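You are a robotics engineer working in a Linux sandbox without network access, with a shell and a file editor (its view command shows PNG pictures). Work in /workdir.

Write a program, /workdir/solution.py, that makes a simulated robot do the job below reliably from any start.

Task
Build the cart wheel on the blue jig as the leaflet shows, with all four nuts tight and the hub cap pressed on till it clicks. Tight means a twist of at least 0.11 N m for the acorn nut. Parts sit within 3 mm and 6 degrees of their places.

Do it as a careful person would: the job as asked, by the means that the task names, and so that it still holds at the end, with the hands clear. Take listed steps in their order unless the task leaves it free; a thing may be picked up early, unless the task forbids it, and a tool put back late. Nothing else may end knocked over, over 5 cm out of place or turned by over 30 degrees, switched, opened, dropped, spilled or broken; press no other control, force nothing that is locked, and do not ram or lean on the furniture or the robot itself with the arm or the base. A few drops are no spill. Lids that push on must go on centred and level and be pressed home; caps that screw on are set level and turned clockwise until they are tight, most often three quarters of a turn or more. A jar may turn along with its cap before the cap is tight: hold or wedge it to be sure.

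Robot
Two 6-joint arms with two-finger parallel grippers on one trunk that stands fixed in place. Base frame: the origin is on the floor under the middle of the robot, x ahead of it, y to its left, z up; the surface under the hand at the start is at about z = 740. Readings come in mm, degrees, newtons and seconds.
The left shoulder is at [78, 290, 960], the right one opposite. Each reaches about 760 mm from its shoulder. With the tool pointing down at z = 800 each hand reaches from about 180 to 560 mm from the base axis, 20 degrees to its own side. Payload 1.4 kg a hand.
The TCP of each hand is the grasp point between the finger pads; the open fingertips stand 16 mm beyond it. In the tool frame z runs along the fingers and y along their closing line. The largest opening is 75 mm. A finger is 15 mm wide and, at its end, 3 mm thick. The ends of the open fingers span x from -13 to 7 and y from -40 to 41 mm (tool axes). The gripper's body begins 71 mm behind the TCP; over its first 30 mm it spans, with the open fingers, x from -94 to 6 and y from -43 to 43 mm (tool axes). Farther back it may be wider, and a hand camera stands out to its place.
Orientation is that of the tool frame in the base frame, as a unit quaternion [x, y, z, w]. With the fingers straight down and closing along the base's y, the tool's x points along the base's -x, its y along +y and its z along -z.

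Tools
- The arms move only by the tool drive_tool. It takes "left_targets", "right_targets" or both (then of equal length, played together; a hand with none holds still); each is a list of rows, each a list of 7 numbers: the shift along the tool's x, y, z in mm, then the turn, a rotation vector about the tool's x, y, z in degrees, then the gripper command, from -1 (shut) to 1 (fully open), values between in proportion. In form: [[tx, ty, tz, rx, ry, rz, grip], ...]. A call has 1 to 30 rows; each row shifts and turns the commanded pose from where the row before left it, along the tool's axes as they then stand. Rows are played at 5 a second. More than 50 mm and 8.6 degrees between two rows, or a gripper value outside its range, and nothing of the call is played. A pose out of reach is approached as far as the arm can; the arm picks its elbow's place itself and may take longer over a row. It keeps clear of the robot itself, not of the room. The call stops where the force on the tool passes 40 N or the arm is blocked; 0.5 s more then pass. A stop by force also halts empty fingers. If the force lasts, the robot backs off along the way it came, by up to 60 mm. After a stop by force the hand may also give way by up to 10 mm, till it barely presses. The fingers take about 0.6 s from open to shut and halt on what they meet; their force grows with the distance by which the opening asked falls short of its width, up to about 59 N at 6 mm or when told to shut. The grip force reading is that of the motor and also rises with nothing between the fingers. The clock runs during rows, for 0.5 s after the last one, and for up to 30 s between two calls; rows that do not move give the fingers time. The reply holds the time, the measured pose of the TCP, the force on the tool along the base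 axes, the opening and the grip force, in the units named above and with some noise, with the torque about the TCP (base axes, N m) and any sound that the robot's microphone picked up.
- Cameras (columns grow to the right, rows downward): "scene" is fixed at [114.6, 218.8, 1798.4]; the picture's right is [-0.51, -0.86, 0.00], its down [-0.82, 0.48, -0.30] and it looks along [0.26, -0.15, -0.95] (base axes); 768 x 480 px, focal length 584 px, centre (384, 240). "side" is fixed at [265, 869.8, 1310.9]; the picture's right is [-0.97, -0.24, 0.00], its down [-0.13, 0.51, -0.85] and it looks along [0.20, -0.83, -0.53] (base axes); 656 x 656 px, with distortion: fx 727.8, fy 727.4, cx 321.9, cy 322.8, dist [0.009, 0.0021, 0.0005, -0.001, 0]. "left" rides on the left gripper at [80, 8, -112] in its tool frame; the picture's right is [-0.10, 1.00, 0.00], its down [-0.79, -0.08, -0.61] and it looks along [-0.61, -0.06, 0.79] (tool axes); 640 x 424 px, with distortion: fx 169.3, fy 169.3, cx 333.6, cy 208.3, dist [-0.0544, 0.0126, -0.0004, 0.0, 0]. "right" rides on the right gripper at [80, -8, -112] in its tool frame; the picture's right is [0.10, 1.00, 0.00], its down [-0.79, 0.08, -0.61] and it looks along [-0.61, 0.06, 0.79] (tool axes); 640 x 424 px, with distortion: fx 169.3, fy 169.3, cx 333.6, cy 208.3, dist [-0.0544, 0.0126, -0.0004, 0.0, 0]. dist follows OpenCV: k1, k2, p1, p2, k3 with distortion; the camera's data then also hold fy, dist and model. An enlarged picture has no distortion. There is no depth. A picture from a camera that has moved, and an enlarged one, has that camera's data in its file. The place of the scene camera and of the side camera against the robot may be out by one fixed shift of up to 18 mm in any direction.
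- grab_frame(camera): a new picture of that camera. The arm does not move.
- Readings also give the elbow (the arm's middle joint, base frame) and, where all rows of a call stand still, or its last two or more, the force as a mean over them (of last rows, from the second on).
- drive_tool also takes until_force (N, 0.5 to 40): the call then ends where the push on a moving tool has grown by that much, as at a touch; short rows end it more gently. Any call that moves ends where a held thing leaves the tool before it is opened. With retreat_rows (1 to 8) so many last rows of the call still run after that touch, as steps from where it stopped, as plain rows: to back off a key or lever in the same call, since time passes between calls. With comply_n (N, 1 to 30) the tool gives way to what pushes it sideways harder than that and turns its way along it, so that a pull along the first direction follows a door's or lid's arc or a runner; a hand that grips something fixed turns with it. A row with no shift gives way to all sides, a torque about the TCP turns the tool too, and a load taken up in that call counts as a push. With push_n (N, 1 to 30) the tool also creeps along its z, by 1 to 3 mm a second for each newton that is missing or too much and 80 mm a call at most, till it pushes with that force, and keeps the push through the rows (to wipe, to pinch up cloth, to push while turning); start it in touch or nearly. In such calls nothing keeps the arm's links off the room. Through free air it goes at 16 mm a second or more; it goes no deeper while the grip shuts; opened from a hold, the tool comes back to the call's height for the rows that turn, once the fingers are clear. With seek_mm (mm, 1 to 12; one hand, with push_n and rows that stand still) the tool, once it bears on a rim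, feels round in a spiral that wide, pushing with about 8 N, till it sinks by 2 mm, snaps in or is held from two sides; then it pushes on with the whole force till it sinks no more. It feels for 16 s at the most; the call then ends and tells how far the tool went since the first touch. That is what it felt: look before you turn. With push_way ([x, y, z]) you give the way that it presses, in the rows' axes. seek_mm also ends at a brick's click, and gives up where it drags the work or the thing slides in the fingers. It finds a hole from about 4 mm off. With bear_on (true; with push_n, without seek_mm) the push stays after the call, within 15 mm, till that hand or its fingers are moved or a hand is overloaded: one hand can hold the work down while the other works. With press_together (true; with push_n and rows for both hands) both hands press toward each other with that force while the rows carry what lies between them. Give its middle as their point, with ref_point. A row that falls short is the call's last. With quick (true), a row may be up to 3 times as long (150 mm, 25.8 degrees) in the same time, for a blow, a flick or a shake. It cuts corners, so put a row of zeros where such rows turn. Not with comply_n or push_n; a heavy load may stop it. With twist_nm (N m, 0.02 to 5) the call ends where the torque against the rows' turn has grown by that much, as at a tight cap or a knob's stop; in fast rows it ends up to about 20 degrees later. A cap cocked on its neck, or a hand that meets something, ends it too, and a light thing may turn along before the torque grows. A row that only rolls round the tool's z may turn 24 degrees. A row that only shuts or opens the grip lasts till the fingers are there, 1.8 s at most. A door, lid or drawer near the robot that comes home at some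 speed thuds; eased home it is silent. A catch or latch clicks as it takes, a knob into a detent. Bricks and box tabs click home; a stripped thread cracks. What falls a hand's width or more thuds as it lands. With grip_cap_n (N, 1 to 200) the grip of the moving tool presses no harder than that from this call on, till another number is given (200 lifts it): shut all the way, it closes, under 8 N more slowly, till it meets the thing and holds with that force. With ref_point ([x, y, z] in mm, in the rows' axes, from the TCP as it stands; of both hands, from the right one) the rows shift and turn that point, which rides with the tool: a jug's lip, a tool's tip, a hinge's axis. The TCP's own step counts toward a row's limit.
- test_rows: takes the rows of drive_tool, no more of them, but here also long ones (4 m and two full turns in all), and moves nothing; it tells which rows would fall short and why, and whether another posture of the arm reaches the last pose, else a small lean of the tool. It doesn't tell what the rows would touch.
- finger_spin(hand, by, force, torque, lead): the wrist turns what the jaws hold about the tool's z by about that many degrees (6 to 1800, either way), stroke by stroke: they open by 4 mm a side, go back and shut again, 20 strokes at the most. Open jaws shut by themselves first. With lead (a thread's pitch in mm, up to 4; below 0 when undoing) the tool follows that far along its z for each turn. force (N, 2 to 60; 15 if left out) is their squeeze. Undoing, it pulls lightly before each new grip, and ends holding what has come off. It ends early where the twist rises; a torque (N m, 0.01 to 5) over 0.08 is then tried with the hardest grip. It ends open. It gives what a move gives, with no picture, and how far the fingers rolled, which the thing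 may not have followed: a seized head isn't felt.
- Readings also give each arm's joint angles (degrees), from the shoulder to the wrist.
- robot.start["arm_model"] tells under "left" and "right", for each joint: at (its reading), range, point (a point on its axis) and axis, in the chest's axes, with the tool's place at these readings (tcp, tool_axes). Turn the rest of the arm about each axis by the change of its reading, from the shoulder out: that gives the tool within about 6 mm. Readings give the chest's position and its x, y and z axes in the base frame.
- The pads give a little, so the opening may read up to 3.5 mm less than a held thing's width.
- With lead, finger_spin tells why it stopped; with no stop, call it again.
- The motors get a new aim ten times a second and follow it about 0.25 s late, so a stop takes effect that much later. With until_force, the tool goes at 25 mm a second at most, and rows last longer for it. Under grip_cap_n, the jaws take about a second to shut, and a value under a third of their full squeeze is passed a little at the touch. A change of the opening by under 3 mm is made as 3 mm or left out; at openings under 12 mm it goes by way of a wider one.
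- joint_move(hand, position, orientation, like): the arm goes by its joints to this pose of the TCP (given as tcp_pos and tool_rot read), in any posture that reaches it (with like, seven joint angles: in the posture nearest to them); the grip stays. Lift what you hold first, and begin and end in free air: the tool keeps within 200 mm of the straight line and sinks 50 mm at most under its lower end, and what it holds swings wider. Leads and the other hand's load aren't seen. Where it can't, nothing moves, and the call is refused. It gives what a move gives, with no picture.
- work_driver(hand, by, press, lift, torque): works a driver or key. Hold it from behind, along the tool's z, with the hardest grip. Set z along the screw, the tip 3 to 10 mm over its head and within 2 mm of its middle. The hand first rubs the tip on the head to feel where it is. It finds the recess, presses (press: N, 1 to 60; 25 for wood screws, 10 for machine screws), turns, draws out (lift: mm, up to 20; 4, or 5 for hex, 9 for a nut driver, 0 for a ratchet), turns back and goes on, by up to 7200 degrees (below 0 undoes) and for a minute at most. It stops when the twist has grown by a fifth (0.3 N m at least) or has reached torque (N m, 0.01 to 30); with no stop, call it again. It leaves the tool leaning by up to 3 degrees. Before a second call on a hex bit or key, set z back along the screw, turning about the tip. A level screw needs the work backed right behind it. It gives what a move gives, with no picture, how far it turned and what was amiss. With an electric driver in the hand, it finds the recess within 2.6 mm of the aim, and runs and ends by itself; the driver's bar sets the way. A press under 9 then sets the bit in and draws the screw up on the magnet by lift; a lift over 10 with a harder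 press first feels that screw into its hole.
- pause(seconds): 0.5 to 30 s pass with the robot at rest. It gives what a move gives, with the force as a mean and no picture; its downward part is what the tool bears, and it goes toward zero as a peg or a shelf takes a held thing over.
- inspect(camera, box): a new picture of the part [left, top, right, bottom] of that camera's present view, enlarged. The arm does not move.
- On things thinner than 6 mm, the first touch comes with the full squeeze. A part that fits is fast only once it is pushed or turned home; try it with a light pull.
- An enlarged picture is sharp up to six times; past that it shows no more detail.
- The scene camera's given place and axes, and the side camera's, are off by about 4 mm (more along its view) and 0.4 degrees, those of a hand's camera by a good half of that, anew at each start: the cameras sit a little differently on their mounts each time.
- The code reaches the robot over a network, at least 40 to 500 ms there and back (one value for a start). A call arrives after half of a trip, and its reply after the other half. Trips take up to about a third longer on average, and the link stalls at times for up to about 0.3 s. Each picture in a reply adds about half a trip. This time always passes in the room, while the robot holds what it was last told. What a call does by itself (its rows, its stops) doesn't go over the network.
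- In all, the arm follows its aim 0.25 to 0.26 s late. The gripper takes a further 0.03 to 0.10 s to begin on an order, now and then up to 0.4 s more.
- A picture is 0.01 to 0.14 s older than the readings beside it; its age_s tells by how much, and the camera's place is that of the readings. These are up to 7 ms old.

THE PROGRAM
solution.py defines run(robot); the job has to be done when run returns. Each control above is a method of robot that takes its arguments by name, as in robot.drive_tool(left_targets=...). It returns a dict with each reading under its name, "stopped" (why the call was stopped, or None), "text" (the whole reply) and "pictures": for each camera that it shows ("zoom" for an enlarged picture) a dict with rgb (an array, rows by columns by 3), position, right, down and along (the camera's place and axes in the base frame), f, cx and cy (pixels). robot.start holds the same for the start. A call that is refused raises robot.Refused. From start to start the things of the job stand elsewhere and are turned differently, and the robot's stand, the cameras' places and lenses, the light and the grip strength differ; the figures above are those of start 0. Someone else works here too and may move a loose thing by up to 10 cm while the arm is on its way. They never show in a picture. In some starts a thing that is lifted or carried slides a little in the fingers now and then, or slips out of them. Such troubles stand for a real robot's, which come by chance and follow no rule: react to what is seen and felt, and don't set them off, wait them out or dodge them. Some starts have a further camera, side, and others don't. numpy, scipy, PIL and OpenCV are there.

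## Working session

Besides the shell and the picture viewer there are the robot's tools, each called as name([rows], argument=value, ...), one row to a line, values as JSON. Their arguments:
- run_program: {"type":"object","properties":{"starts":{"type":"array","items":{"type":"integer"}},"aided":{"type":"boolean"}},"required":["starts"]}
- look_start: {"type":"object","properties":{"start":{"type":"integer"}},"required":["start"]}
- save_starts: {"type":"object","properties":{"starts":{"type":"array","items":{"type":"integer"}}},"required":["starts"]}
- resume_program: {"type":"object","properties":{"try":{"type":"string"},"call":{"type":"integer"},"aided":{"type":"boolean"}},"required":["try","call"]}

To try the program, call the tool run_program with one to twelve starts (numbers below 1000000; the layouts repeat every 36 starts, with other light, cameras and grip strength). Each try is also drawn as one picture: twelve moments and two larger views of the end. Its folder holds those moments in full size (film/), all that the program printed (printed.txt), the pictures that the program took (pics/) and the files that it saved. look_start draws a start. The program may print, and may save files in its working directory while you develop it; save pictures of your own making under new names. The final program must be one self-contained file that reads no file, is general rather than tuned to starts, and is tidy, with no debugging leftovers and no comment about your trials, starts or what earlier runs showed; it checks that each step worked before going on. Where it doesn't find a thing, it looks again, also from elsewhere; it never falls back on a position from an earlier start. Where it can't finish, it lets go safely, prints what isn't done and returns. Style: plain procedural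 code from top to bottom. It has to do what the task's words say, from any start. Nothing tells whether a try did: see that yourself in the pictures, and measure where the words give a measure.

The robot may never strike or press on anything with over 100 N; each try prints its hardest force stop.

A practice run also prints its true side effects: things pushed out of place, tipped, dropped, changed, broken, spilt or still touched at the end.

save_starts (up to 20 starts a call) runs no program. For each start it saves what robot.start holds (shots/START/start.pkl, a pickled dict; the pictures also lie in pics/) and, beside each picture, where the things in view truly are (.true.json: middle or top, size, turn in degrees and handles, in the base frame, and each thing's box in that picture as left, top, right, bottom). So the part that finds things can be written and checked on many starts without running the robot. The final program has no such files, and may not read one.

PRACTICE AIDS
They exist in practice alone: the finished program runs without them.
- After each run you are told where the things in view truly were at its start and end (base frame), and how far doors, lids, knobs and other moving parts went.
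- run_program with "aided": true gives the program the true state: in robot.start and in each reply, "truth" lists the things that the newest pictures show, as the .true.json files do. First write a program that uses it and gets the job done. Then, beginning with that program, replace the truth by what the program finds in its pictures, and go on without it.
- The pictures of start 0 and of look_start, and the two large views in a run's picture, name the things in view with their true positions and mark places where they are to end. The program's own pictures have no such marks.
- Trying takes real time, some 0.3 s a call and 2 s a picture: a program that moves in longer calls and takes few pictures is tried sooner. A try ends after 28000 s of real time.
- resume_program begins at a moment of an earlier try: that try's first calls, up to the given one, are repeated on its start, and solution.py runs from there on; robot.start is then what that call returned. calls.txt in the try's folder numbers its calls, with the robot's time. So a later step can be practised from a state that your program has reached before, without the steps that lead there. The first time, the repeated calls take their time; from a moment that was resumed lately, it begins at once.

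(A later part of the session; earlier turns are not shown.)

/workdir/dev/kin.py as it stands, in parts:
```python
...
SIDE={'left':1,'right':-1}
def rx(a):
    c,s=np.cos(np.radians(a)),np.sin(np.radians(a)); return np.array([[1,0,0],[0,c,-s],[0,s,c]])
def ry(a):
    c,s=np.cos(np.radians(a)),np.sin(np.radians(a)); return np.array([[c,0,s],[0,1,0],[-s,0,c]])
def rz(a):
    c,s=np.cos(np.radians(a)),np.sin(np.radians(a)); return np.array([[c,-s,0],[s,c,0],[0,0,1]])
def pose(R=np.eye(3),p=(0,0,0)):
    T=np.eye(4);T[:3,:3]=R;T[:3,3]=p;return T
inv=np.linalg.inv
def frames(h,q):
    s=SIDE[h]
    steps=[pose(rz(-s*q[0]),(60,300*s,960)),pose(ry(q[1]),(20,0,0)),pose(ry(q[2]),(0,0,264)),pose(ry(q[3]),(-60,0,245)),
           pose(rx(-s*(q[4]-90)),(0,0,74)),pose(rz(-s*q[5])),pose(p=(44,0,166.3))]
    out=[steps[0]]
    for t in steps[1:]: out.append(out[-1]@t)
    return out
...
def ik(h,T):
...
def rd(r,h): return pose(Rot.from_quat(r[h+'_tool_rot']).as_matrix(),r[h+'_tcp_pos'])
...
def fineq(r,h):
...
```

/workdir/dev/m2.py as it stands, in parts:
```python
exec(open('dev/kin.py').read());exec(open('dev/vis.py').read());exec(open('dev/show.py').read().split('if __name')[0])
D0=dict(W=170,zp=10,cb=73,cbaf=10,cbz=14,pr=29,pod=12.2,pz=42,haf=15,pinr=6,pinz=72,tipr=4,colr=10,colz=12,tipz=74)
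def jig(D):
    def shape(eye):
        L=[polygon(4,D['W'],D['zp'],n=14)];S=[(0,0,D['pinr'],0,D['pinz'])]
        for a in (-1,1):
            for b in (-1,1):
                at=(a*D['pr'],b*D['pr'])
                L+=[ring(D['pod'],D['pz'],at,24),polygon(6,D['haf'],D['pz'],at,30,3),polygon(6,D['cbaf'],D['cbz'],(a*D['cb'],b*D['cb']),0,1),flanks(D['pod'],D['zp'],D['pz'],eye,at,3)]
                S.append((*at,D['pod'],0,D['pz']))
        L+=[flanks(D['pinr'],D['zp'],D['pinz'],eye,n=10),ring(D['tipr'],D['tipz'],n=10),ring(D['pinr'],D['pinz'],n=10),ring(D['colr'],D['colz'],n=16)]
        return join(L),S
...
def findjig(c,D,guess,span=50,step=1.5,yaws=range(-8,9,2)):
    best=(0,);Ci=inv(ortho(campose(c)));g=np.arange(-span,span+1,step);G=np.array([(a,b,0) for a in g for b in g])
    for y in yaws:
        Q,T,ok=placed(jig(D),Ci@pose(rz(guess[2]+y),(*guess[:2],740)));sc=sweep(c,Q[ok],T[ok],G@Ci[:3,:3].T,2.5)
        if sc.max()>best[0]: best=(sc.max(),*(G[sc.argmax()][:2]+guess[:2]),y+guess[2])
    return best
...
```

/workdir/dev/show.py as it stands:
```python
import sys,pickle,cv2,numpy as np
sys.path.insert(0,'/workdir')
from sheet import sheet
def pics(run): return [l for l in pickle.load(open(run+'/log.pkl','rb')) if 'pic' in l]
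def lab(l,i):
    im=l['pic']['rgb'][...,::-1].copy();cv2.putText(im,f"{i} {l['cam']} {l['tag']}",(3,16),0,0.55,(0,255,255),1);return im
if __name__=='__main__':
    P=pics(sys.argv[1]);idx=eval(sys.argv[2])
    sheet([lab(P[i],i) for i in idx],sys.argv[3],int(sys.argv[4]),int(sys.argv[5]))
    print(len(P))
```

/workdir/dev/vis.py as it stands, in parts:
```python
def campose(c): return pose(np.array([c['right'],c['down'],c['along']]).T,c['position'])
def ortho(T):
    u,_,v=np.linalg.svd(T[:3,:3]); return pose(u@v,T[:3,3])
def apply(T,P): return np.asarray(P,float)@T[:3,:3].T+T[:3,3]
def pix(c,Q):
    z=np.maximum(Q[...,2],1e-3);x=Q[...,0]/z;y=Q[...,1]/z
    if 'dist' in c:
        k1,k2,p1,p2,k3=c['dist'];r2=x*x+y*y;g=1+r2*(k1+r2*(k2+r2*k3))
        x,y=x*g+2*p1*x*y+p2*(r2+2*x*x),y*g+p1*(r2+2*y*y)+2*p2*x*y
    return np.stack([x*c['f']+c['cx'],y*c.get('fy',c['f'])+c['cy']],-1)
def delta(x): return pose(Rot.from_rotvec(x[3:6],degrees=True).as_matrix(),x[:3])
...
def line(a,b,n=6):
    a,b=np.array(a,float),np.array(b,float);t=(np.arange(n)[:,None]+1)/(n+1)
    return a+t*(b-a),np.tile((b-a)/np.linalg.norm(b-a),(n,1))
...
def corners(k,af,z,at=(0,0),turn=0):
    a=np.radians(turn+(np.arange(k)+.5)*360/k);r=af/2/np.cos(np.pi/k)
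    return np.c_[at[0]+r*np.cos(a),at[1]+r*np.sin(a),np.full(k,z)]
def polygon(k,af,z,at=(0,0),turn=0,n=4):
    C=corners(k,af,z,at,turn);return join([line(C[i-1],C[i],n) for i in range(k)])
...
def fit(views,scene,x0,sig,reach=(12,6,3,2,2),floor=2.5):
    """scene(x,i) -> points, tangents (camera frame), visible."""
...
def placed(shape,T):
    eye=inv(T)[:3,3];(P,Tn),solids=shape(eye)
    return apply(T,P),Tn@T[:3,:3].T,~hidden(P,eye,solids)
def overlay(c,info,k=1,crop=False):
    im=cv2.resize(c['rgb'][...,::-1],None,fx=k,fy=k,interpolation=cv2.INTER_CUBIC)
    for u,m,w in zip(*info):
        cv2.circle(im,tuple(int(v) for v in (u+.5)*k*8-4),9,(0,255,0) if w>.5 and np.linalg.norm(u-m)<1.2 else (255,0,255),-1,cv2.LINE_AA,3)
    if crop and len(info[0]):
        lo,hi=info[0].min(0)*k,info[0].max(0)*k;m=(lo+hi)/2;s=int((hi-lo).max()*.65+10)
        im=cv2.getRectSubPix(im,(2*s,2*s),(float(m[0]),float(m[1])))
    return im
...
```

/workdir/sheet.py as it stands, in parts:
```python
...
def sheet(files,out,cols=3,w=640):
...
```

View /workdir/v/a.png

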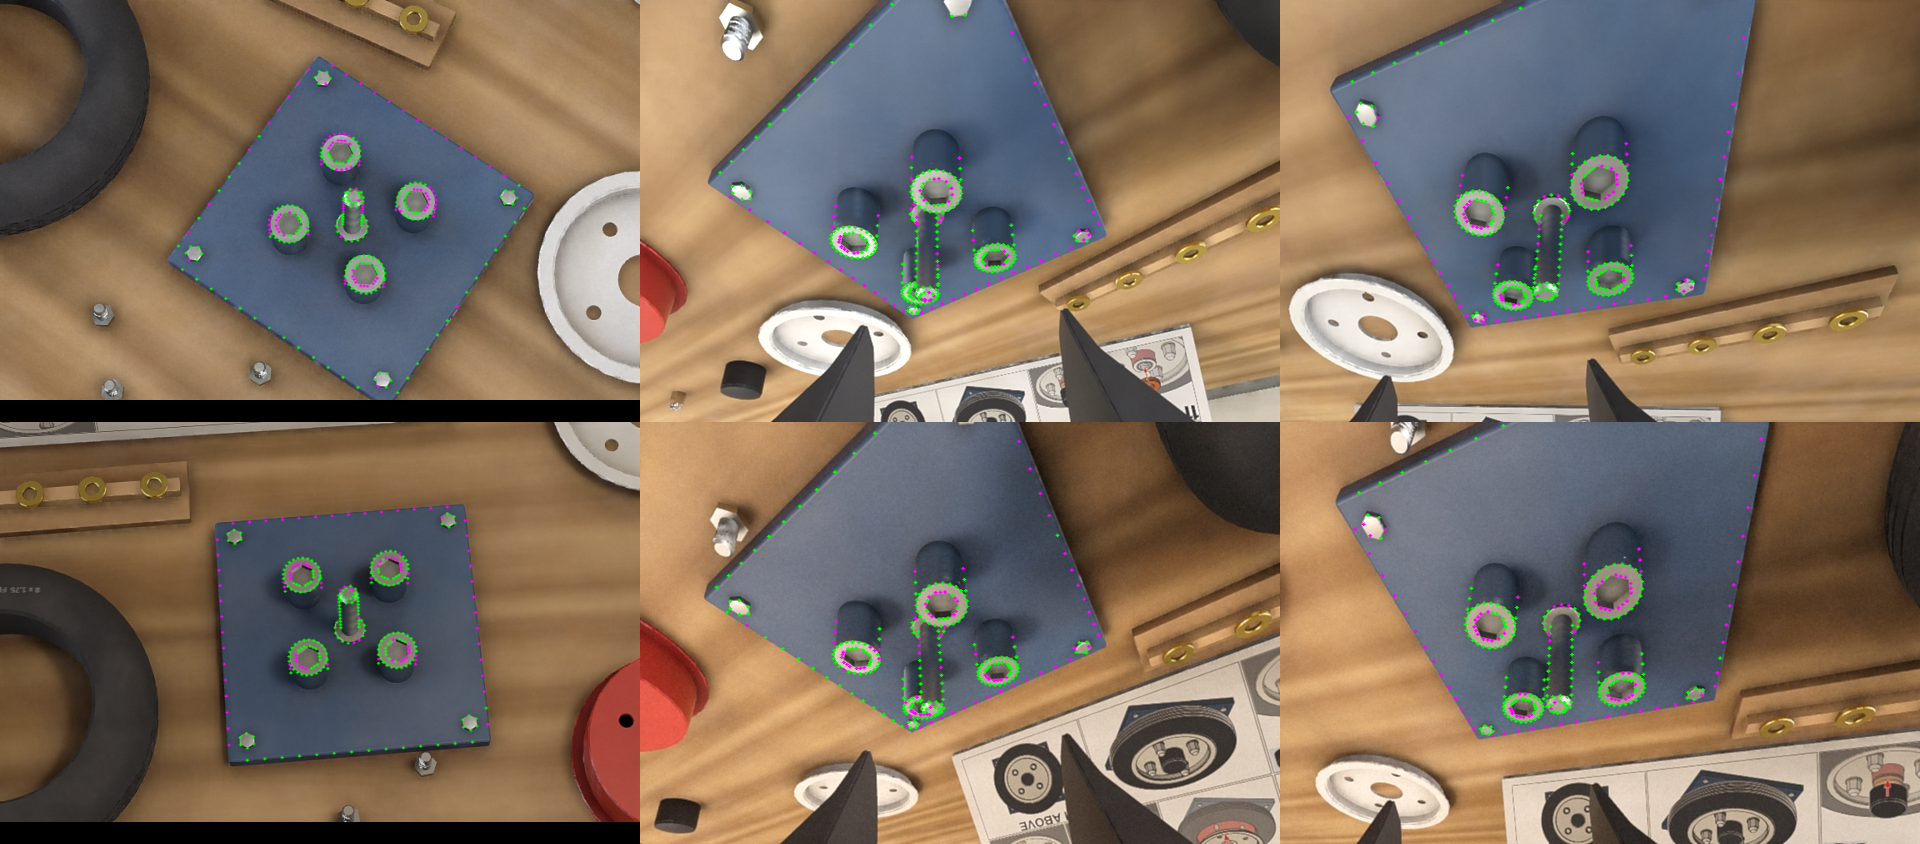

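```bash
cd /workdir; sed -i "s/return np.stack(\[x\*c\['f'\]+c\['cx'\],y\*c.get('fy',c\['f'\])+c\['cy'\]\],-1)/return np.stack([x*c['f']+c['cx']-.5,y*c.get('fy',c['f'])+c['cy']-.5],-1)/" dev/vis.py
python3 - <<'E'
s=open('dev/m2.py').read()
s=s.replace("L=[polygon(4,D['W'],D['zp'],n=14)];","C=corners(4,D['W'],0);L=[line(*(C[[i-1,i]]+[0,0,D['z0'] if (C[i-1]+C[i])@(eye-C[i])>0 else D['zp']]),14) for i in range(4)];")
s=s.replace("D0=dict(","D0=dict(z0=0.5,")
open('dev/m2.py','w').write(s)
E
cat > dev/m3.py <<'E'
exec(open('dev/m2.py').read().split("if __name__=='__main__'")[0])
import sys
keys=list(D0)
for s,idx in ((13,[1,4,30,33,36,39,42,45,95,98,101,104]),(15,[1,4,30,33,36,39,42,45,95,98,101,104])):
    P=pics(f'runs/007_start{s}');V=[];T0=[]
    for l in [P[i] for i in idx]:
        c=l['pic'];b=findjig(c,D0,(512,25,0),24,yaws=(-2,0,2));Ci=inv(ortho(campose(c)))
        T=Ci@pose(rz(b[3]),(b[1],b[2],740));k=1 if l['cam'] in SIDE else 0
        x,q,info,_=fit([c],lambda x,i:placed(jig(D0),T@delta(x)),np.zeros(6),[10,10,10*k,4*k,4*k,4])
        if q>.55: V.append(c);T0.append(T@delta(x))
    n=len(keys)
    x,q,info,C=fit(V,lambda x,i:placed(jig(dict(zip(keys,x[:n]))),T0[i]@delta(x[n+6*i:n+6*i+6])),np.r_[[D0[k] for k in keys],np.zeros(6*len(V))],np.r_[[2 if k!='zp' else 1e-3 for k in keys],[3,3,.01,.01,.01,1],[3,3,3,1,1,1]*(len(V)-1)],reach=(4,3,2))
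    print(s,len(V),q,{k:round(float(v),2) for k,v in zip(keys,x)})
sheet([overlay(V[i],info[i],2,True) for i in (1,3)],'v/a.png',2,900)
E
time python3 dev/m3.py
```

```text
13 11 0.9443364203559176 {'z0': 1.12, 'W': 171.38, 'zp': 10.0, 'cb': 72.59, 'cbaf': 10.11, 'cbz': 13.9, 'pr': 28.52, 'pod': 12.15, 'pz': 40.77, 'haf': 13.65, 'pinr': 5.93, 'pinz': 70.77, 'tipr': 4.13, 'colr': 9.99, 'colz': 13.0, 'tipz': 72.89}
15 11 0.9452971593248901 {'z0': 0.88, 'W': 172.02, 'zp': 10.0, 'cb': 72.91, 'cbaf': 10.1, 'cbz': 13.84, 'pr': 28.64, 'pod': 12.2, 'pz': 40.84, 'haf': 13.7, 'pinr': 5.94, 'pinz': 70.95, 'tipr': 4.12, 'colr': 10.09, 'colz': 12.72, 'tipz': 73.05}
real	0m14.767s
user	0m15.030s
sys	0m0.713s
```

```bash
cd /workdir; cat > dev/m4.py <<'E'
exec(open('dev/m2.py').read().split("if __name__=='__main__'")[0])
import sys
D0.update(W=170,zp=10,z0=1,cb=72,pr=28.28,pod=12.03,pz=40.5,haf=13.55,pinr=5.9,pinz=70.3,tipr=4.1,tipz=72.3,colr=10,colz=12.8,cbz=13.8)
for s in sys.argv[1:]:
    L=pickle.load(open(f'runs/007_start{s}/log.pkl','rb'));out=[];g=(512,45,0);last=None
    for l in L:
        if 'r' in l: last=l
        if 'pic' not in l or l['tag']=='full': continue
        c=l['pic'];C=ortho(campose(c));Ci=inv(C);k=1 if l['cam'] in SIDE else 0
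        b=findjig(c,D0,g,60 if not out else 30,2 if k else 1.5,yaws=(-3,0,3))
        if not out: g=b[1:]
        T=Ci@pose(rz(b[3]),(b[1],b[2],740))
        x,q,info,cov=fit([c],lambda x,i:placed(jig(D0),T@delta(x)),np.zeros(6),[20,20,20*k,8*k,8*k,8],reach=(12,12,6,6,3,2,2))
        out.append(dict(cam=l['cam'],tag=l['tag'],q=q,C=C,T=T@delta(x),cov=cov,move=last))
        for key in [k for k in c if isinstance(k,tuple)]: del c[key]
    pickle.dump((out,{k:v for k,v in L[-1]['start'].items()}),open(f'dev/poses{s}.pkl','wb'))
    print(s,np.array([o['q'] for o in out]))
E
time (python3 dev/m4.py 13 1 > v/o1 & python3 dev/m4.py 15 3 > v/o2; wait); cat v/o1 v/o2 | cut -c1-200 | head -8
cat > dev/m5.py <<'E'
exec(open('dev/kin.py').read());exec(open('dev/vis.py').read())
from scipy.optimize import least_squares
def vec(T): return np.r_[T[:3,3],Rot.from_matrix(T[:3,:3]).as_rotvec(degrees=True)]
for s in (15,):
  out,st=pickle.load(open(f'dev/poses{s}.pkl','rb'))
  Jw=out[0]['C']@out[0]['T'];print(vec(Jw))
  for h in SIDE:
    M=inv(rd(st,h))@ortho(campose(st['pictures'][h]))
    for o in [o for o in out if o['cam']==h][:27]:
        Tr=o['C']@inv(M);Tt=Jw@inv(o['T'])@inv(M);qr=ik(h,Tr);qt=ik(h,Tt)
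        print(h,o['tag'],'%.2f'%o['q'],qr,'dq',qt-qr,'dp',Tt[:3,3]-Tr[:3,3],'dR',vec(inv(Tr)@Tt)[3:])
E
python3 dev/m5.py
```

```text
13 [0.82 0.45 0.95 0.95 0.96 0.95 0.93 0.97 0.96 0.94 0.94 0.96 0.94 0.94 0.94 0.94 0.96 0.94 0.94 0.95 0.95 0.97 0.95 0.95 0.95 0.95 0.93 0.94 0.95 0.91 0.97 0.96 0.96 0.95 0.95 0.97 0.97 0.95 0.98
 0.95 0.95 0.94 0.94 0.94 0.92 0.93 0.94 0.92 0.96 0.98 0.94 0.91 0.55 0.56 0.91 0.95 0.96 0.93 0.92 0.92 0.96 0.89 0.96 0.93 0.94 0.93 0.97 0.94 0.96 0.95 0.94 0.93 0.94 0.94 0.94 0.93 0.94 0.94
 0.95 0.94 0.93 0.94 0.95 0.95 0.94 0.93 0.95 0.92 0.97 0.93 0.95 0.93 0.96 0.94 0.43 0.94 0.95 0.75 0.48 0.41 0.94 0.44 0.93 0.95 0.95 0.93 0.94 0.95 0.96 0.5  0.39 0.96 0.49 0.34 0.33 0.38 0.36
 0.33 0.92 0.36 0.48 0.26 0.96 0.41]
1 [0.51 0.39 0.94 0.95 0.95 0.96 0.95 0.98 0.96 0.98 0.97 0.94 0.96 0.95 0.95 0.96 0.98 0.97 0.94 0.96 0.96 0.97 0.95 0.95 0.96 0.96 0.96 0.95 0.95 0.9  0.98 0.95 0.97 0.94 0.92 0.97 0.95 0.93 0.98
 0.96 0.94 0.9  0.95 0.9  0.93 0.93 0.95 0.92 0.96 0.98 0.95 0.91 0.57 0.31 0.49 0.96 0.98 0.92 0.93 0.94 0.95 0.87 0.97 0.44 0.28 0.31 0.37 0.43 0.94 0.45 0.39 0.35 0.35 0.38 0.34 0.34 0.28 0.35
 0.34 0.34 0.31 0.39 0.37 0.25 0.27 0.28 0.29 0.32 0.43 0.36 0.46 0.2  0.41 0.3  0.28 0.44 0.35 0.35 0.37 0.31 0.41 0.38 0.31 0.3  0.32 0.27 0.34 0.37 0.94 0.32 0.3  0.4  0.2  0.95 0.97 0.9  0.29
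 0.34 0.91 0.84 0.9  0.92 0.94 0.59]
[514.87  26.23 740.    -0.     0.    -0.21]
left arrive 0.96 [29.64 35.5  84.51 33.05 90.79  1.05] dq [ 0.38 -1.51  2.53 -3.    1.53  0.24] dp [1.42 0.35 2.35] dR [-1.31 -2.03  0.05]
left bl0 0.98 [32.37 35.5  84.06 33.05 90.46  0.74] dq [ 0.4  -1.57  2.65 -3.11  1.55  0.12] dp [1.34 0.36 2.3 ] dR [-1.33 -2.05  0.19]
left bl0 0.95 [29.85 35.6  83.91 33.08 90.31  0.64] dq [ 0.67 -1.59  2.65 -3.11  1.48  0.1 ] dp [ 0.11 -1.8   2.46] dR [-1.14 -2.07  0.45]
left bl0 0.93 [27.05 35.67 83.85 33.01 90.43  0.66] dq [ 0.68 -1.57  2.55 -3.02  1.44  0.14] dp [ 0.22 -2.05  2.77] dR [-1.09 -2.07  0.42]
left bl0 0.96 [29.81 35.6  83.93 32.8  90.37  0.7 ] dq [ 0.38 -1.54  2.54 -3.01  1.43  0.07] dp [1.37 0.22 2.55] dR [-1.22 -2.03  0.22]
left bl1 0.97 [29.68 38.84 83.83 32.89 90.3   0.63] dq [ 0.5  -1.51  2.57 -3.07  1.5   0.11] dp [ 1.09 -0.59  2.18] dR [-1.26 -2.03  0.31]
left bl1 0.96 [29.68 38.68 83.89 32.83 90.3   0.67] dq [ 0.5  -1.37  2.52 -3.05  1.5   0.06] dp [ 1.01 -0.52  1.27] dR [-1.26 -1.92  0.36]
left bl1 0.96 [29.63 34.83 83.98 32.71 90.27  0.68] dq [ 0.56 -1.39  2.46 -2.98  1.5   0.07] dp [ 0.74 -0.97  1.77] dR [-1.21 -1.93  0.38]
left bl1 0.96 [29.62 35.34 83.87 32.78 90.25  0.63] dq [ 0.56 -1.54  2.55 -3.06  1.51  0.09] dp [ 0.8  -1.01  2.59] dR [-1.21 -2.07  0.36]
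left bl2 0.96 [29.65 35.32 85.51 32.56 90.31  0.62] dq [ 0.52 -1.49  2.43 -3.02  1.46  0.09] dp [ 1.25 -1.01  2.64] dR [-1.19 -2.11  0.34]
left bl2 0.96 [29.73 35.35 84.21 32.59 90.32  0.67] dq [ 0.45 -1.53  2.59 -3.11  1.43  0.04] dp [ 1.17 -0.34  2.37] dR [-1.19 -2.08  0.31]
left bl2 0.95 [29.59 35.41 81.85 32.33 90.26  0.68] dq [ 0.59 -1.59  2.73 -3.07  1.49  0.06] dp [-0.11 -1.    2.28] dR [-1.16 -1.95  0.41]
left bl2 0.95 [29.66 35.36 82.7  32.37 90.29  0.57] dq [ 0.5  -1.54  2.59 -3.13  1.43  0.1 ] dp [ 0.98 -0.89  2.69] dR [-1.15 -2.1   0.29]
left bl3 0.96 [29.66 35.4  82.68 34.38 90.32  0.53] dq [ 0.53 -1.57  2.59 -3.23  1.45  0.13] dp [ 1.41 -1.29  2.79] dR [-1.17 -2.23  0.29]
left bl3 0.94 [29.58 35.38 82.71 33.14 90.27  0.58] dq [ 0.6  -1.53  2.58 -3.04  1.48  0.1 ] dp [ 0.43 -1.33  2.45] dR [-1.16 -2.02  0.38]
left bl3 0.95 [29.71 35.42 82.72 30.47 90.29  0.64] dq [ 0.48 -1.57  2.62 -3.05  1.44  0.05] dp [ 0.61 -0.42  2.88] dR [-1.16 -2.02  0.32]
left bl3 0.95 [29.72 35.47 82.72 31.43 90.32  0.6 ] dq [ 0.45 -1.53  2.55 -3.15  1.39  0.06] dp [ 1.31 -0.73  3.01] dR [-1.13 -2.15  0.29]
left bl4 0.93 [29.72 35.49 82.72 31.51 92.13  0.59] dq [ 0.47 -1.55  2.55 -3.1   1.15  0.09] dp [ 0.72 -1.4   3.1 ] dR [-0.88 -2.12  0.21]
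left bl4 0.94 [29.68 35.44 82.83 31.49 90.82  0.59] dq [ 0.51 -1.51  2.54 -3.16  1.61  0.08] dp [ 1.43 -0.64  2.94] dR [-1.32 -2.16  0.3 ]
left bl4 0.95 [29.6  35.49 82.76 31.62 87.59  0.57] dq [ 0.59 -1.55  2.58 -3.14  1.78  0.09] dp [ 1.21 -0.73  2.78] dR [-1.45 -2.12  0.47]
left bl4 0.94 [29.61 35.53 82.7  31.7  88.97  0.53] dq [ 0.59 -1.57  2.61 -3.15  1.26  0.14] dp [ 0.33 -2.01  2.87] dR [-0.93 -2.12  0.38]
left bl5 0.95 [29.67 35.52 82.69 31.71 89.22  2.1 ] dq [ 0.53 -1.54  2.6  -3.13  1.29 -0.08] dp [ 0.65 -1.32  2.64] dR [-0.94 -2.1   0.54]
left bl5 0.95 [29.72 35.51 82.71 31.72 89.46  0.85] dq [ 0.47 -1.52  2.6  -3.15  1.27  0.21] dp [ 0.8  -1.14  2.49] dR [-0.99 -2.08  0.19]
left bl5 0.94 [29.72 35.51 82.76 31.72 89.45 -2.06] dq [ 0.45 -1.51  2.56 -3.16  1.29  0.24] dp [ 1.09 -1.09  2.67] dR [-1.12 -2.07  0.14]
left bl5 0.94 [29.71 35.55 82.7  31.75 89.45 -1.05] dq [ 0.46 -1.54  2.63 -3.18  1.28 -0.08] dp [ 0.99 -0.83  2.59] dR [-1.09 -2.07  0.47]
left rand 0.95 [ 26.89  42.69  69.74  55.16 101.25  39.36] dq [ 0.86 -1.73  2.95 -3.46  1.24  0.08] dp [ 0.97 -4.35  1.11] dR [ 0.7  -2.49  0.27]
left rand 0.94 [ 25.02  47.86  56.72  52.59  66.93 -40.8 ] dq [ 0.57 -1.79  3.22 -3.37  1.81  0.5 ] dp [ 1.56 -1.08  0.92] dR [-2.24 -0.19  0.71]
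right arrive 0.93 [38.04 47.85 62.57 42.43 90.5   0.93] dq [-0.44  2.76 -4.07  2.68 -0.72 -4.64] dp [ 6.1  -2.36 -5.51] dR [-0.56  1.36 -4.25]
right bl0 0.94 [40.84 48.03 62.05 42.38 90.22  0.62] dq [-0.57  2.91 -4.43  2.78 -0.71 -4.72] dp [ 7.78 -2.48 -5.04] dR [-0.49  1.25 -4.21]
right bl0 0.95 [38.13 48.06 62.09 42.   90.31  0.57] dq [-0.32  2.9  -4.5   2.84 -0.76 -4.69] dp [ 6.19 -0.72 -4.64] dR [-0.66  1.21 -4.41]
right bl0 0.96 [35.   48.31 61.53 42.09 90.35  0.54] dq [-0.31  2.71 -4.22  2.64 -0.71 -4.6 ] dp [ 5.97 -1.18 -4.24] dR [-0.6   1.1  -4.32]
right bl0 0.94 [37.74 48.15 61.71 41.98 90.3   0.55] dq [-0.53  2.9  -4.47  2.78 -0.78 -4.71] dp [ 7.43 -2.35 -4.77] dR [-0.57  1.19 -4.24]
right bl1 0.93 [37.73 51.49 61.72 41.97 90.28  0.44] dq [-0.52  2.95 -4.69  2.96 -0.76 -4.68] dp [ 7.3  -2.35 -4.53] dR [-0.59  1.21 -4.2 ]
right bl1 0.94 [37.76 51.33 61.6  42.05 90.29  0.38] dq [-0.56  3.05 -4.47  2.77 -0.78 -4.71] dp [ 7.16 -2.86 -6.33] dR [-0.59  1.33 -4.19]
right bl1 0.94 [37.75 48.52 61.21 42.1  90.29  0.4 ] dq [-0.54  3.04 -4.42  2.72 -0.78 -4.73] dp [ 7.29 -2.62 -6.32] dR [-0.58  1.32 -4.25]
right bl1 0.94 [37.82 48.59 61.34 42.   90.34  0.42] dq [-0.59  2.94 -4.47  2.75 -0.8  -4.73] dp [ 7.77 -2.78 -5.12] dR [-0.57  1.2  -4.2 ]
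right bl2 0.95 [37.84 48.72 63.16 41.9  90.3   0.4 ] dq [-0.61  2.8  -4.32  2.67 -0.78 -4.71] dp [ 7.89 -2.88 -4.56] dR [-0.56  1.13 -4.16]
right bl2 0.95 [37.84 48.68 62.02 41.91 90.34  0.41] dq [-0.62  2.87 -4.33  2.69 -0.84 -4.73] dp [ 7.65 -2.97 -5.15] dR [-0.61  1.2  -4.18]
right bl2 0.94 [37.8  48.61 59.23 41.83 90.32  0.42] dq [-0.54  2.97 -4.5   2.74 -0.73 -4.73] dp [ 7.6  -2.64 -5.43] dR [-0.51  1.19 -4.26]
right bl2 0.93 [37.78 48.71 59.52 41.88 90.29  0.4 ] dq [-0.53  2.84 -4.38  2.65 -0.72 -4.7 ] dp [ 7.57 -2.51 -4.77] dR [-0.5   1.09 -4.24]
right bl3 0.94 [37.79 48.73 60.05 43.77 90.3   0.36] dq [-0.54  2.86 -4.39  2.52 -0.78 -4.68] dp [ 7.91 -2.1  -4.57] dR [-0.57  0.97 -4.19]
right bl3 0.95 [37.71 48.65 60.24 43.33 90.26  0.38] dq [-0.45  2.96 -4.57  2.83 -0.72 -4.7 ] dp [ 7.03 -1.88 -4.81] dR [-0.56  1.19 -4.3 ]
right bl3 0.93 [37.81 48.69 60.23 39.72 90.33  0.44] dq [-0.55  2.87 -4.45  3.02 -0.78 -4.75] dp [ 6.77 -3.31 -5.29] dR [-0.55  1.42 -4.28]
right bl3 0.95 [37.78 48.66 61.   40.22 90.31  0.39] dq [-0.52  2.91 -4.49  2.64 -0.77 -4.71] dp [ 7.9  -2.   -4.79] dR [-0.55  1.04 -4.26]
right bl4 0.94 [37.73 48.68 60.97 40.81 91.79  0.36] dq [-0.47  2.91 -4.47  2.69 -1.03 -4.69] dp [ 6.9  -1.24 -4.94] dR [-0.84  1.11 -4.3 ]
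right bl4 0.94 [37.82 48.69 61.52 40.83 90.9   0.36] dq [-0.54  2.91 -4.38  2.67 -0.67 -4.68] dp [ 7.7  -2.72 -5.34] dR [-0.46  1.19 -4.21]
right bl4 0.93 [37.8  48.73 61.47 40.88 87.81  0.36] dq [-0.52  2.83 -4.28  2.6  -0.52 -4.67] dp [ 7.91 -2.83 -5.21] dR [-0.31  1.12 -4.16]
right bl4 0.96 [37.82 48.68 61.56 40.85 88.93  0.4 ] dq [-0.55  2.89 -4.41  2.68 -1.03 -4.72] dp [ 7.28 -1.86 -5.11] dR [-0.81  1.13 -4.2 ]
right bl5 0.95 [37.81 48.72 61.6  40.77 89.17  2.09] dq [-0.54  2.88 -4.5   2.8  -1.   -4.89] dp [ 7.25 -2.06 -4.68] dR [-0.75  1.17 -4.38]
right bl5 0.94 [37.83 48.68 61.59 40.85 89.31  0.83] dq [-0.55  2.92 -4.47  2.73 -0.96 -4.59] dp [ 7.35 -1.93 -5.08] dR [-0.73  1.15 -4.08]
right bl5 0.95 [37.85 48.73 61.45 40.96 89.4  -2.18] dq [-0.57  2.84 -4.29  2.62 -0.98 -4.58] dp [ 7.3  -2.07 -5.2 ] dR [-0.8   1.11 -4.06]
right bl5 0.94 [37.84 48.73 61.53 40.9  89.37 -0.84] dq [-0.55  2.87 -4.41  2.71 -0.93 -4.93] dp [ 7.54 -2.21 -4.94] dR [-0.74  1.12 -4.42]
right rand 0.95 [ 32.89  42.29  76.49  29.01  78.13 -32.86] dq [-0.15  2.11 -2.77  2.25 -0.48 -4.37] dp [ 4.38 -0.35 -5.9 ] dR [-1.21  1.02 -3.92]
right rand 0.95 [ 39.34  57.42  39.34  69.88  77.84 -14.07] dq [-0.56  5.13 -9.1   4.68 -0.58 -4.74] dp [ 9.97 -0.5  -3.59] dR [-0.6   0.42 -4.06]
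real	0m56.176s
user	1m49.356s
sys	0m1.253s
```

```bash
cd /workdir; cat > dev/m6.py <<'E'
exec(open('dev/kin.py').read());exec(open('dev/vis.py').read())
from scipy.optimize import least_squares
def vec(T): return np.r_[T[:3,3],Rot.from_matrix(T[:3,:3]).as_rotvec(degrees=True)]
def grav(h,q):
    F=frames(h,q);s=SIDE[h]
    ax=[-s*F[0][:3,2],F[1][:3,1],F[2][:3,1],F[3][:3,1],-s*F[4][:3,0],-s*F[5][:3,2]]
    ms=[(1,1.47,(0,0,130)),(2,.98,(-54,0,120)),(3,.47,(0,0,55)),(4,.4,(0,0,0)),(5,.8,(5,0,80))]
    return np.array([sum(m*9.81e-3*np.cross(apply(F[k],c)-F[j][:3,3],[0,0,-1])@ax[j] for k,m,c in ms if k>=j) for j in range(6)])
def fkx(h,q,dl):
    s=SIDE[h]
    T=pose(rz(-s*q[0]),(60,300*s,960))@pose(ry(q[1]),(20+dl[0],0,0))@pose(ry(q[2]),(0,0,264+dl[1]))@pose(ry(q[3]),(-60,0,245+dl[2]))@pose(rx(-s*(q[4]-90)),(0,0,74+dl[3]))@pose(rz(-s*q[5]))@pose(p=(44,0,166.3))
    return T
names=dict(B=6,dq=6,E=6,sag=6,bl=6,dl=4,gain=6,sn=6,cs=6)
def split(x):
    o={};i=0
    for k,n in names.items(): o[k]=x[i:i+n];i+=n
    return o
def model(h,p,q,g,sg):
    c=pose(p=(510,30,780))
    return c@delta(p['B'])@inv(c)@fkx(h,q+p['dq']+p['sag']*g-p['bl']*sg+p['gain']*(q-[30,45,70,40,90,0])/100+p['sn']*np.sin(np.radians(2*q))+p['cs']*np.cos(np.radians(2*q)),p['dl'])@delta(p['E'])
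def data(s,h):
    out,st=pickle.load(open(f'dev/poses{s}.pkl','rb'));good=[o for o in out if o['q']>.8];Jw=good[0]['C']@good[0]['T'];Jw=pose(rz(vec(Jw)[5]),(*Jw[:2,3],740))
    M=inv(rd(st,h))@ortho(campose(st['pictures'][h]));D=[];prev=None;sg=np.zeros(6)
    for o in [o for o in out if o['cam']==h]:
        q=fineq(o['move']['r'],h)
        if prev is not None: sg=np.clip(sg+(q-prev)/.2*(np.abs(q-prev)>.15),-1,1)
        prev=q
        if o['q']>.85 and np.trace(o['cov'][:3,:3])<.03: D.append((q,grav(h,q),sg.copy(),Jw@inv(o['T']),o['tag'],o['T']))
    return D,M,Jw
def solve(h,D,M,Jw,sig):
    sg=np.concatenate([np.ones(n)*sig.get(k,0) for k,n in names.items()]);fr=sg>0
    def full(y): x=np.zeros(len(sg));x[fr]=y;return split(x)
    def err(y):
        p=full(y);return np.array([vec(inv(Ct@inv(M))@model(h,p,q,g,s)) for q,g,s,Ct,*_ in D])
    r=least_squares(lambda y:np.r_[(err(y)/[.4,.4,.4,.1,.1,.1]).ravel(),y/sg[fr]],np.zeros(fr.sum()),loss='soft_l1',max_nfev=8)
    return full(r.x),err(r.x)
if __name__=='__main__':
 import sys
 for s in sys.argv[1:]:
  for h in SIDE:
    D,M,Jw=data(s,h)
    if len(D)<25: continue
    print(s,h,len(D))
    for sig in (dict(B=[5,5,5,.01,.01,.5],dq=3,E=3,bl=.3),dict(B=[5,5,5,.01,.01,.5],dq=3,E=3,bl=.3,sag=1),dict(B=5,dq=3,E=3,bl=.3,sag=1,dl=3,gain=2)):
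        p,e=solve(h,D,M,Jw,sig);print('  rms',e.std(0),*[f'{k}{p[k]}' for k in sig])
E
time (python3 dev/m6.py 13 1 > v/o1 & python3 dev/m6.py 15 3 > v/o2; wait); cat v/o1 v/o2 | sed 's/  */ /g'
```

```text
13 left 45
 rms [0.69 0.67 0.49 0.12 0.14 0.18] B[ 0.13 -0.03 -0.02 0. 0. 0.03] dq[-0.45 0.28 -0.18 -0.19 -0.34 0.15] E[-0.06 0.08 0.05 0.34 0.31 -0.22] bl[ 0.18 0.05 0.03 -0.03 0.04 -0.07]
 rms [0.78 0.68 0.54 0.12 0.14 0.19] B[ 0.05 0.02 -0. -0.05 0.06 0.02] dq[-0.41 0.05 -0.03 -0.02 -0.26 0.14] E[-0.01 0.06 -0. 0.32 0.14 -0.18] bl[ 0.18 0.05 0.02 -0.02 0.05 -0.03] sag[-0. 0.03 -0.06 0.08 0.01 -0. ]
 rms [0.71 0.64 0.55 0.12 0.14 0.19] B[ 0.06 0.01 -0.01 -0.17 0.17 0.06] dq[-0.36 0.06 -0.05 -0.08 -0.21 0.11] E[ 0. 0.07 -0. 0.24 0.13 -0.17] bl[ 0.19 0.06 0.03 -0.03 0.05 -0.04] sag[-0. 0.03 -0.05 0.11 0.03 -0. ] dl[0.05 0.01 0.06 0.01] gain[ 0.01 -0.08 0.09 -0.06 -0.03 0.08]
13 right 41
 rms [1.02 0.84 0.7 0.24 0.22 0.11] B[ 0.3 0.09 0.03 -0.42 -0.05 0.42] dq[-0.59 0.71 0.02 0.4 1.19 0.05] E[-0.14 -0.01 0.05 0.29 0.92 0.05] bl[ 0.14 0.08 0.04 -0.02 0. -0.05]
 rms [1.33 1.67 0.73 0.22 0.3 0.14] B[ 0.12 -0.03 0.06 -0.7 0.11 0.05] dq[-0.92 0.03 0.01 0.32 0.93 -0.28] E[-0.07 -0.1 -0.03 0.54 0.58 -0.21] bl[ 0.29 0.13 0.03 -0.1 -0.12 -0.06] sag[ 0. 0.05 0.03 0.21 0.01 -0. ]
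 rms [1.34 1.4 0.71 0.22 0.3 0.12] B[ 0.11 -0.04 0.05 -0.82 0.24 0.04] dq[-0.91 0.03 0.01 0.29 0.9 -0.27] E[-0.05 -0.09 -0.03 0.52 0.52 -0.2 ] bl[ 0.25 0.12 0.03 -0.09 -0.08 -0.08] sag[-0. 0.04 0.05 0.19 0.02 -0. ] dl[ 0.06 0.08 0.04 -0.01] gain[-0.07 -0.03 0.02 0.03 -0.02 -0. ]
1 left 47
 rms [0.61 0.78 0.67 0.12 0.3 0.16] B[ 0.23 0. -0.06 -0.03 0.19 -0.38] dq[-0.73 0.59 -0.18 -0.22 -1.1 0.2 ] E[-0.21 0.09 0.17 0.94 0.41 -0.27] bl[ 0.18 0.07 0.02 0.02 0.06 -0.07]
 rms [0.82 0.91 1.08 0.19 0.55 0.18] B[ 0.03 0.02 0.01 -0.1 0.16 0.02] dq[-0.28 0.01 -0.01 0.02 -0.06 0.09] E[-0.02 0.03 0. 0.12 0.09 -0.11] bl[ 0.16 0.04 -0.01 0.02 -0.02 0.03] sag[-0. 0.07 -0.07 0.02 -0. -0. ]
 rms [0.9 0.98 1.12 0.2 0.52 0.19] B[ 0.03 0.02 0.01 -0.16 0.24 0.02] dq[-0.33 0.02 -0.02 0.03 -0.09 0.1 ] E[-0.02 0.03 0. 0.16 0.1 -0.13] bl[ 0.2 0.04 -0. 0.02 -0.03 0.03] sag[ 0. 0.09 -0.1 0.03 -0. -0. ] dl[0.02 0.02 0.01 0. ] gain[-0. -0.01 0.02 -0.01 0. 0. ]
15 left 44
 rms [0.74 0.94 1.14 0.31 0.25 0.14] B[-0.32 0.1 -0.01 -0.15 -1.06 0.11] dq[ 0.64 -0.64 0.49 0.1 0.33 -0.1 ] E[ 0.3 -0.09 -0.15 -0.45 -1. 0.16] bl[ 0.01 0.07 -0.01 0.07 0.12 0.07]
 rms [0.97 1.54 1.55 0.54 0.44 0.26] B[-0.03 -0.01 -0.01 0.03 -0.18 -0.02] dq[ 0.29 -0.01 0.03 -0.04 0.01 -0.08] E[ 0.02 -0.03 0. -0.1 -0.13 0.1 ] bl[-0.13 0.05 0.01 0.03 0.03 -0.03] sag[-0. -0.09 0.19 -0.02 0. 0. ]
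 rms [0.86 1.38 1.49 0.47 0.38 0.22] B[-0.05 -0.02 -0.02 0.08 -0.41 -0.01] dq[ 0.38 -0.01 0.03 -0.1 0.05 -0.1 ] E[ 0.04 -0.04 0.01 -0.17 -0.22 0.13] bl[-0.1 0.06 0.02 0.05 0.06 -0.02] sag[-0. -0.09 0.19 -0.06 0. 0. ] dl[-0.03 -0.04 -0.02 0.01] gain[-0.01 0.01 0. -0.01 -0. 0. ]
15 right 45
 rms [0.99 0.82 1.11 0.17 0.27 0.55] B[ 0.08 -0.03 -0.02 -0.09 -0.01 0.78] dq[ 0.06 0.41 0.21 0.11 -0.02 -1.04] E[-0.04 -0.08 0.04 -0.14 0.31 -0.97] bl[ 0.15 0.03 -0.03 0.1 0.11 -0.44]
 rms [0.79 0.65 1.07 0.15 0.21 0.36] B[ 0.05 -0.02 0.01 -0.01 0.1 0.41] dq[-0. 0.02 0. 0.06 -0.07 -0.47] E[-0.03 -0.05 0. -0.16 0.21 -0.44] bl[ 0.16 0.03 -0.03 0.11 0.1 -0.21] sag[-0. 0.03 0.03 0.09 -0. 0. ]
 rms [0.79 0.66 1.08 0.15 0.2 0.35] B[ 0.04 -0.02 0.01 -0.06 0.16 0.41] dq[-0. 0.02 0.01 0.05 -0.07 -0.47] E[-0.03 -0.05 0. -0.16 0.17 -0.43] bl[ 0.16 0.03 -0.03 0.11 0.1 -0.21] sag[ 0. 0.03 0.04 0.08 -0. 0. ] dl[ 0.02 0.02 0.02 -0. ] gain[ 0. -0.01 0.03 -0.02 0. 0.01]
3 left 42
 rms [1.1 1.66 1.21 0.36 0.25 0.19] B[ 0.52 -0.32 -0.02 0.62 0.99 -0.25] dq[ 0.27 1.25 -0.79 -0.18 0.29 0.13] E[-0.42 -0.06 0.22 -0.06 1.44 -0.08] bl[ 0.12 0.12 -0.01 -0.04 0.03 -0.04]
 rms [1.32 2.04 1.77 0.52 0.31 0.24] B[ 0.04 -0.04 0.03 0.27 0.25 -0.04] dq[ 0.15 0.03 -0.05 0.14 0.04 -0.03] E[-0.05 -0.02 -0.01 -0.09 0.32 0.04] bl[ 0.08 0.11 -0.03 -0.05 0.02 -0.02] sag[-0. 0.15 -0.26 0.09 -0. -0. ]
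 rms [1.31 2.04 1.75 0.5 0.31 0.23] B[ 0.04 -0.03 0.03 0.32 0.29 -0.04] dq[ 0.14 0.02 -0.04 0.12 0.04 -0.03] E[-0.05 -0.02 -0.01 -0.08 0.29 0.04] bl[ 0.07 0.1 -0.03 -0.04 0.02 -0.02] sag[-0. 0.15 -0.25 0.08 -0. -0. ] dl[ 0.05 0.05 0.03 -0.01] gain[-0.01 -0.02 0.01 0.01 0. -0.01]
real	0m18.985s
user	0m32.578s
sys	0m0.154s
```

```bash
cd /workdir; python3 - <<'E'
s=open('dev/m6.py').read()
s=s.replace("""    r=least_squares(lambda y:np.r_[(err(y)/[.4,.4,.4,.1,.1,.1]).ravel(),y/sg[fr]],np.zeros(fr.sum()),loss='soft_l1',max_nfev=8)
    return full(r.x),err(r.x)""","""    y=np.zeros(fr.sum());sc=np.tile([.4,.4,.4,.1,.1,.1],len(D))
    for it in range(3):
        e=err(y).ravel()/sc;J=np.array([(err(y+.01*d).ravel()/sc-e)/.01 for d in np.eye(len(y))]).T
        w=np.ones(len(e)) if it==0 else 1/np.sqrt(1+(e/2)**2)
        y=y-np.linalg.solve(J.T@(J*w[:,None])+np.diag(sg[fr]**-2.),J.T@(w*e)+y/sg[fr]**2)
    return full(y),err(y)""")
open('dev/m6.py','w').write(s)
E
time (python3 dev/m6.py 13 1 > v/o1 & python3 dev/m6.py 15 3 > v/o2; wait); cat v/o1 v/o2 | sed 's/  */ /g'
```

```text
13 left 45
 rms [0.47 0.49 0.48 0.12 0.13 0.18] B[ 2.65 -2.37 -3.78 0. -0. 0.08] dq[-0.5 -0.21 0.28 -0.15 -0.61 -0.22] E[ 0.34 0.95 -2.61 0.13 0.31 -0.51] bl[ 0.18 0.06 0.04 -0.06 0.03 -0.08]
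 rms [0.46 0.49 0.47 0.11 0.12 0.17] B[ 3.02 -2.45 -3.46 0. -0. 0.06] dq[-0.49 -0.62 -0.49 -0.13 -0.6 -0.21] E[ 0.58 0.94 -1.7 0.12 0.28 -0.51] bl[ 0.18 0.08 0.05 -0.07 0.03 -0.08] sag[ 0. 0.02 0.14 0.08 0.17 -0.19]
 rms [0.45 0.48 0.37 0.11 0.12 0.13] B[ 7.64 -4.4 6.23 -0.05 -1.19 -0. ] dq[-0.7 0.12 0.04 -0.36 -1.11 -0.17] E[ 0.54 0.93 -0.91 0.15 0.18 -0.55] bl[ 0.18 0.07 0.04 -0.06 0.02 -0.04] sag[ 0. 0.04 0.1 0.48 0.37 -0.04] dl[-0.67 -0.05 -0.14 -0.07] gain[ 0.95 0.45 0.29 0.77 -0.15 0.55]
13 right 41
 rms [0.52 0.43 0.55 0.11 0.16 0.1 ] B[ 9.41 -1.6 -3.61 -0. -0. 0.68] dq[ 0.33 0.53 -0.85 2.23 2.12 0.94] E[ 2.27 1.18 -0.38 0.06 0.41 0.04] bl[ 0.16 0.07 0.04 -0. 0.02 -0.13]
 rms [0.51 0.44 0.5 0.12 0.14 0.1 ] B[ 9.8 0.18 -5.38 -0. -0. 0.56] dq[ 0.23 -0.32 1.59 2.34 2.17 0.83] E[ 2.15 1.15 -1.06 -0.09 0.38 -0.05] bl[ 0.16 0.09 0.03 -0.01 0.01 -0.13] sag[ 0. 0.04 -0.33 -0.17 0.05 -0.21]
 rms [0.46 0.4 0.45 0.1 0.13 0.08] B[ 7.35 5.28 0.86 -0.03 -1.01 1.39] dq[-0.62 0.52 0.29 2.5 1.59 0.97] E[ 2.23 1.17 -0.62 -0.1 0.41 0.07] bl[ 0.14 0.09 0.03 0. 0.02 -0.08] sag[ 0. -0.04 -0.02 -0.26 0.35 -0.05] dl[ 1.79 -0.82 2.27 0.5 ] gain[-0.11 0.58 -1.08 -0.45 0.17 0.32]
1 left 47
 rms [0.4 0.55 0.47 0.08 0.1 0.14] B[ 3.5 1.58 -3.82 0.01 -0.01 -0.27] dq[-0.81 -0.18 0.15 0.45 -2.3 0.1 ] E[-1.67 0.17 1.03 -0.04 0.33 -0.23] bl[ 0.18 0.07 0.03 0. 0.07 -0.05]
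 rms [0.4 0.54 0.44 0.08 0.1 0.14] B[ 4.23 1.12 -4.75 0.01 -0.01 -0.27] dq[-0.82 -0.86 -0.29 0.58 -2.32 0.09] E[-1.72 0.17 1.27 -0.05 0.31 -0.22] bl[ 0.18 0.08 0.03 0. 0.07 -0.05] sag[ 0. 0.04 0.11 -0.05 0.18 -0.25]
 rms [0.3 0.48 0.29 0.07 0.09 0.1 ] B[ 5.06 -2.51 -0.15 0.32 -0.83 -0.82] dq[-1.46 -0.73 0.12 0.25 -2.95 0.15] E[-1.8 0.24 1.29 -0.05 0.27 -0.33] bl[ 0.17 0.07 0.03 0. 0.06 -0. ] sag[ 0. 0.08 0.03 0.41 -0.1 -0.13] dl[-1.04 0.89 -0.71 0.59] gain[ 0.5 0.05 0.48 0.96 -0.37 0.22]
15 left 44
 rms [0.44 0.64 0.29 0.14 0.11 0.17] B[-8.08 5.28 -1.85 0.01 -0. -0.06] dq[ 1.1 -0.26 0.49 -2.4 1.46 0.13] E[ 1.77 -0.14 -2.39 0.01 0.12 -0.02] bl[ 0.1 0.05 -0.01 0.08 0.11 0.12]
 rms [0.44 0.58 0.25 0.13 0.1 0.15] B[-5.65 3.81 -3.73 0. -0. -0.06] dq[ 1.08 -2.01 2.83 -2.01 1.38 0.11] E[ 1.37 -0.08 -0.34 -0.05 -0.3 -0.05] bl[ 0.1 0.06 -0.01 0.08 0.11 0.11] sag[ 0. 0.08 -0.33 0.62 1.93 -0.11]
 rms [0.29 0.54 0.21 0.09 0.09 0.11] B[-2.47 1.21 6.05 -0.1 -1.25 -0.32] dq[ 0.74 -1.09 2.13 -1.63 0.87 0.16] E[ 0.68 0.03 -1.41 -0.05 -0.19 -0.19] bl[ 0.08 0.05 -0.01 0.07 0.09 0.09] sag[ 0. 0.17 -0.37 0.11 0.46 -0. ] dl[-1.19 -2.44 -0.43 -2.38] gain[-0.31 -0.44 0.28 -0.77 -1.48 -0.5 ]
15 right 45
 rms [0.57 0.46 0.74 0.1 0.12 0.13] B[-1.1 3.74 -2.98 -0.01 -0. -0.37] dq[-0.61 0.09 0.45 0.58 -0.7 -2.2 ] E[-1.91 0.58 -1.23 -0.25 0.03 -2.65] bl[ 0.13 0.03 -0.03 0.1 0.15 0.12]
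 rms [0.59 0.43 0.69 0.09 0.1 0.1 ] B[-1.97 3.37 1.77 -0.01 -0. -0.4 ] dq[-0.66 1.08 1.8 0.36 -0.78 -2.2 ] E[-2. 0.7 0.45 -0.19 -0.32 -2.74] bl[ 0.14 0.03 -0.02 0.09 0.14 0.11] sag[ 0. -0.04 -0.26 0.42 1.49 -0.21]
 rms [0.58 0.41 0.45 0.08 0.11 0.08] B[ 3.24 2.12 -1.03 -0.71 -0.61 -0.59] dq[-0.73 1.28 -0.12 0.86 -1.62 -2.09] E[-1.65 0.69 0.26 -0.27 -0.29 -2.62] bl[ 0.13 0.03 -0.03 0.09 0.13 0.12] sag[ 0. -0.1 0.06 0.37 0.55 0.11] dl[-1.04 -0.39 -0.57 0.62] gain[ 0.74 1.46 0.41 0.06 -0.7 -0.09]
3 left 42
 rms [0.53 0.66 0.61 0.1 0.11 0.15] B[17.04 -4.73 -1.86 0. -0. -0.47] dq[ 0.86 0.78 -0.66 2.63 1.06 1.06] E[ 1.35 -1.48 -3.23 0.34 0.14 0.08] bl[ 0.12 0.09 -0. -0.06 0.03 -0.13]
 rms [0.48 0.59 0.56 0.1 0.1 0.15] B[20.04 -6.37 -6.41 0. -0. -0.48] dq[ 0.87 -1.86 0.84 2.93 1.07 1.06] E[ 1.67 -1.45 -2.29 0.34 0.12 0.05] bl[ 0.11 0.13 -0. -0.07 0.03 -0.12] sag[ 0. 0.13 -0.16 0.38 -0.07 0.02]
 rms [0.5 0.54 0.41 0.08 0.09 0.12] B[15.06 -9.34 2.6 0.2 -0.76 -1.15] dq[ 0.02 -2.02 2.6 2.12 0.5 1.01] E[ 0.2 -1.34 -2.51 0.34 -0.28 0.01] bl[ 0.08 0.12 -0. -0.08 0.04 -0.01] sag[ 0. 0.28 -0.53 1.13 0.19 -0.12] dl[ 0.18 1.24 0.83 -0.99] gain[-1.4 -2.24 0.21 1.38 -0.78 1.17]
real	0m7.251s
user	0m13.931s
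sys	0m0.120s
```

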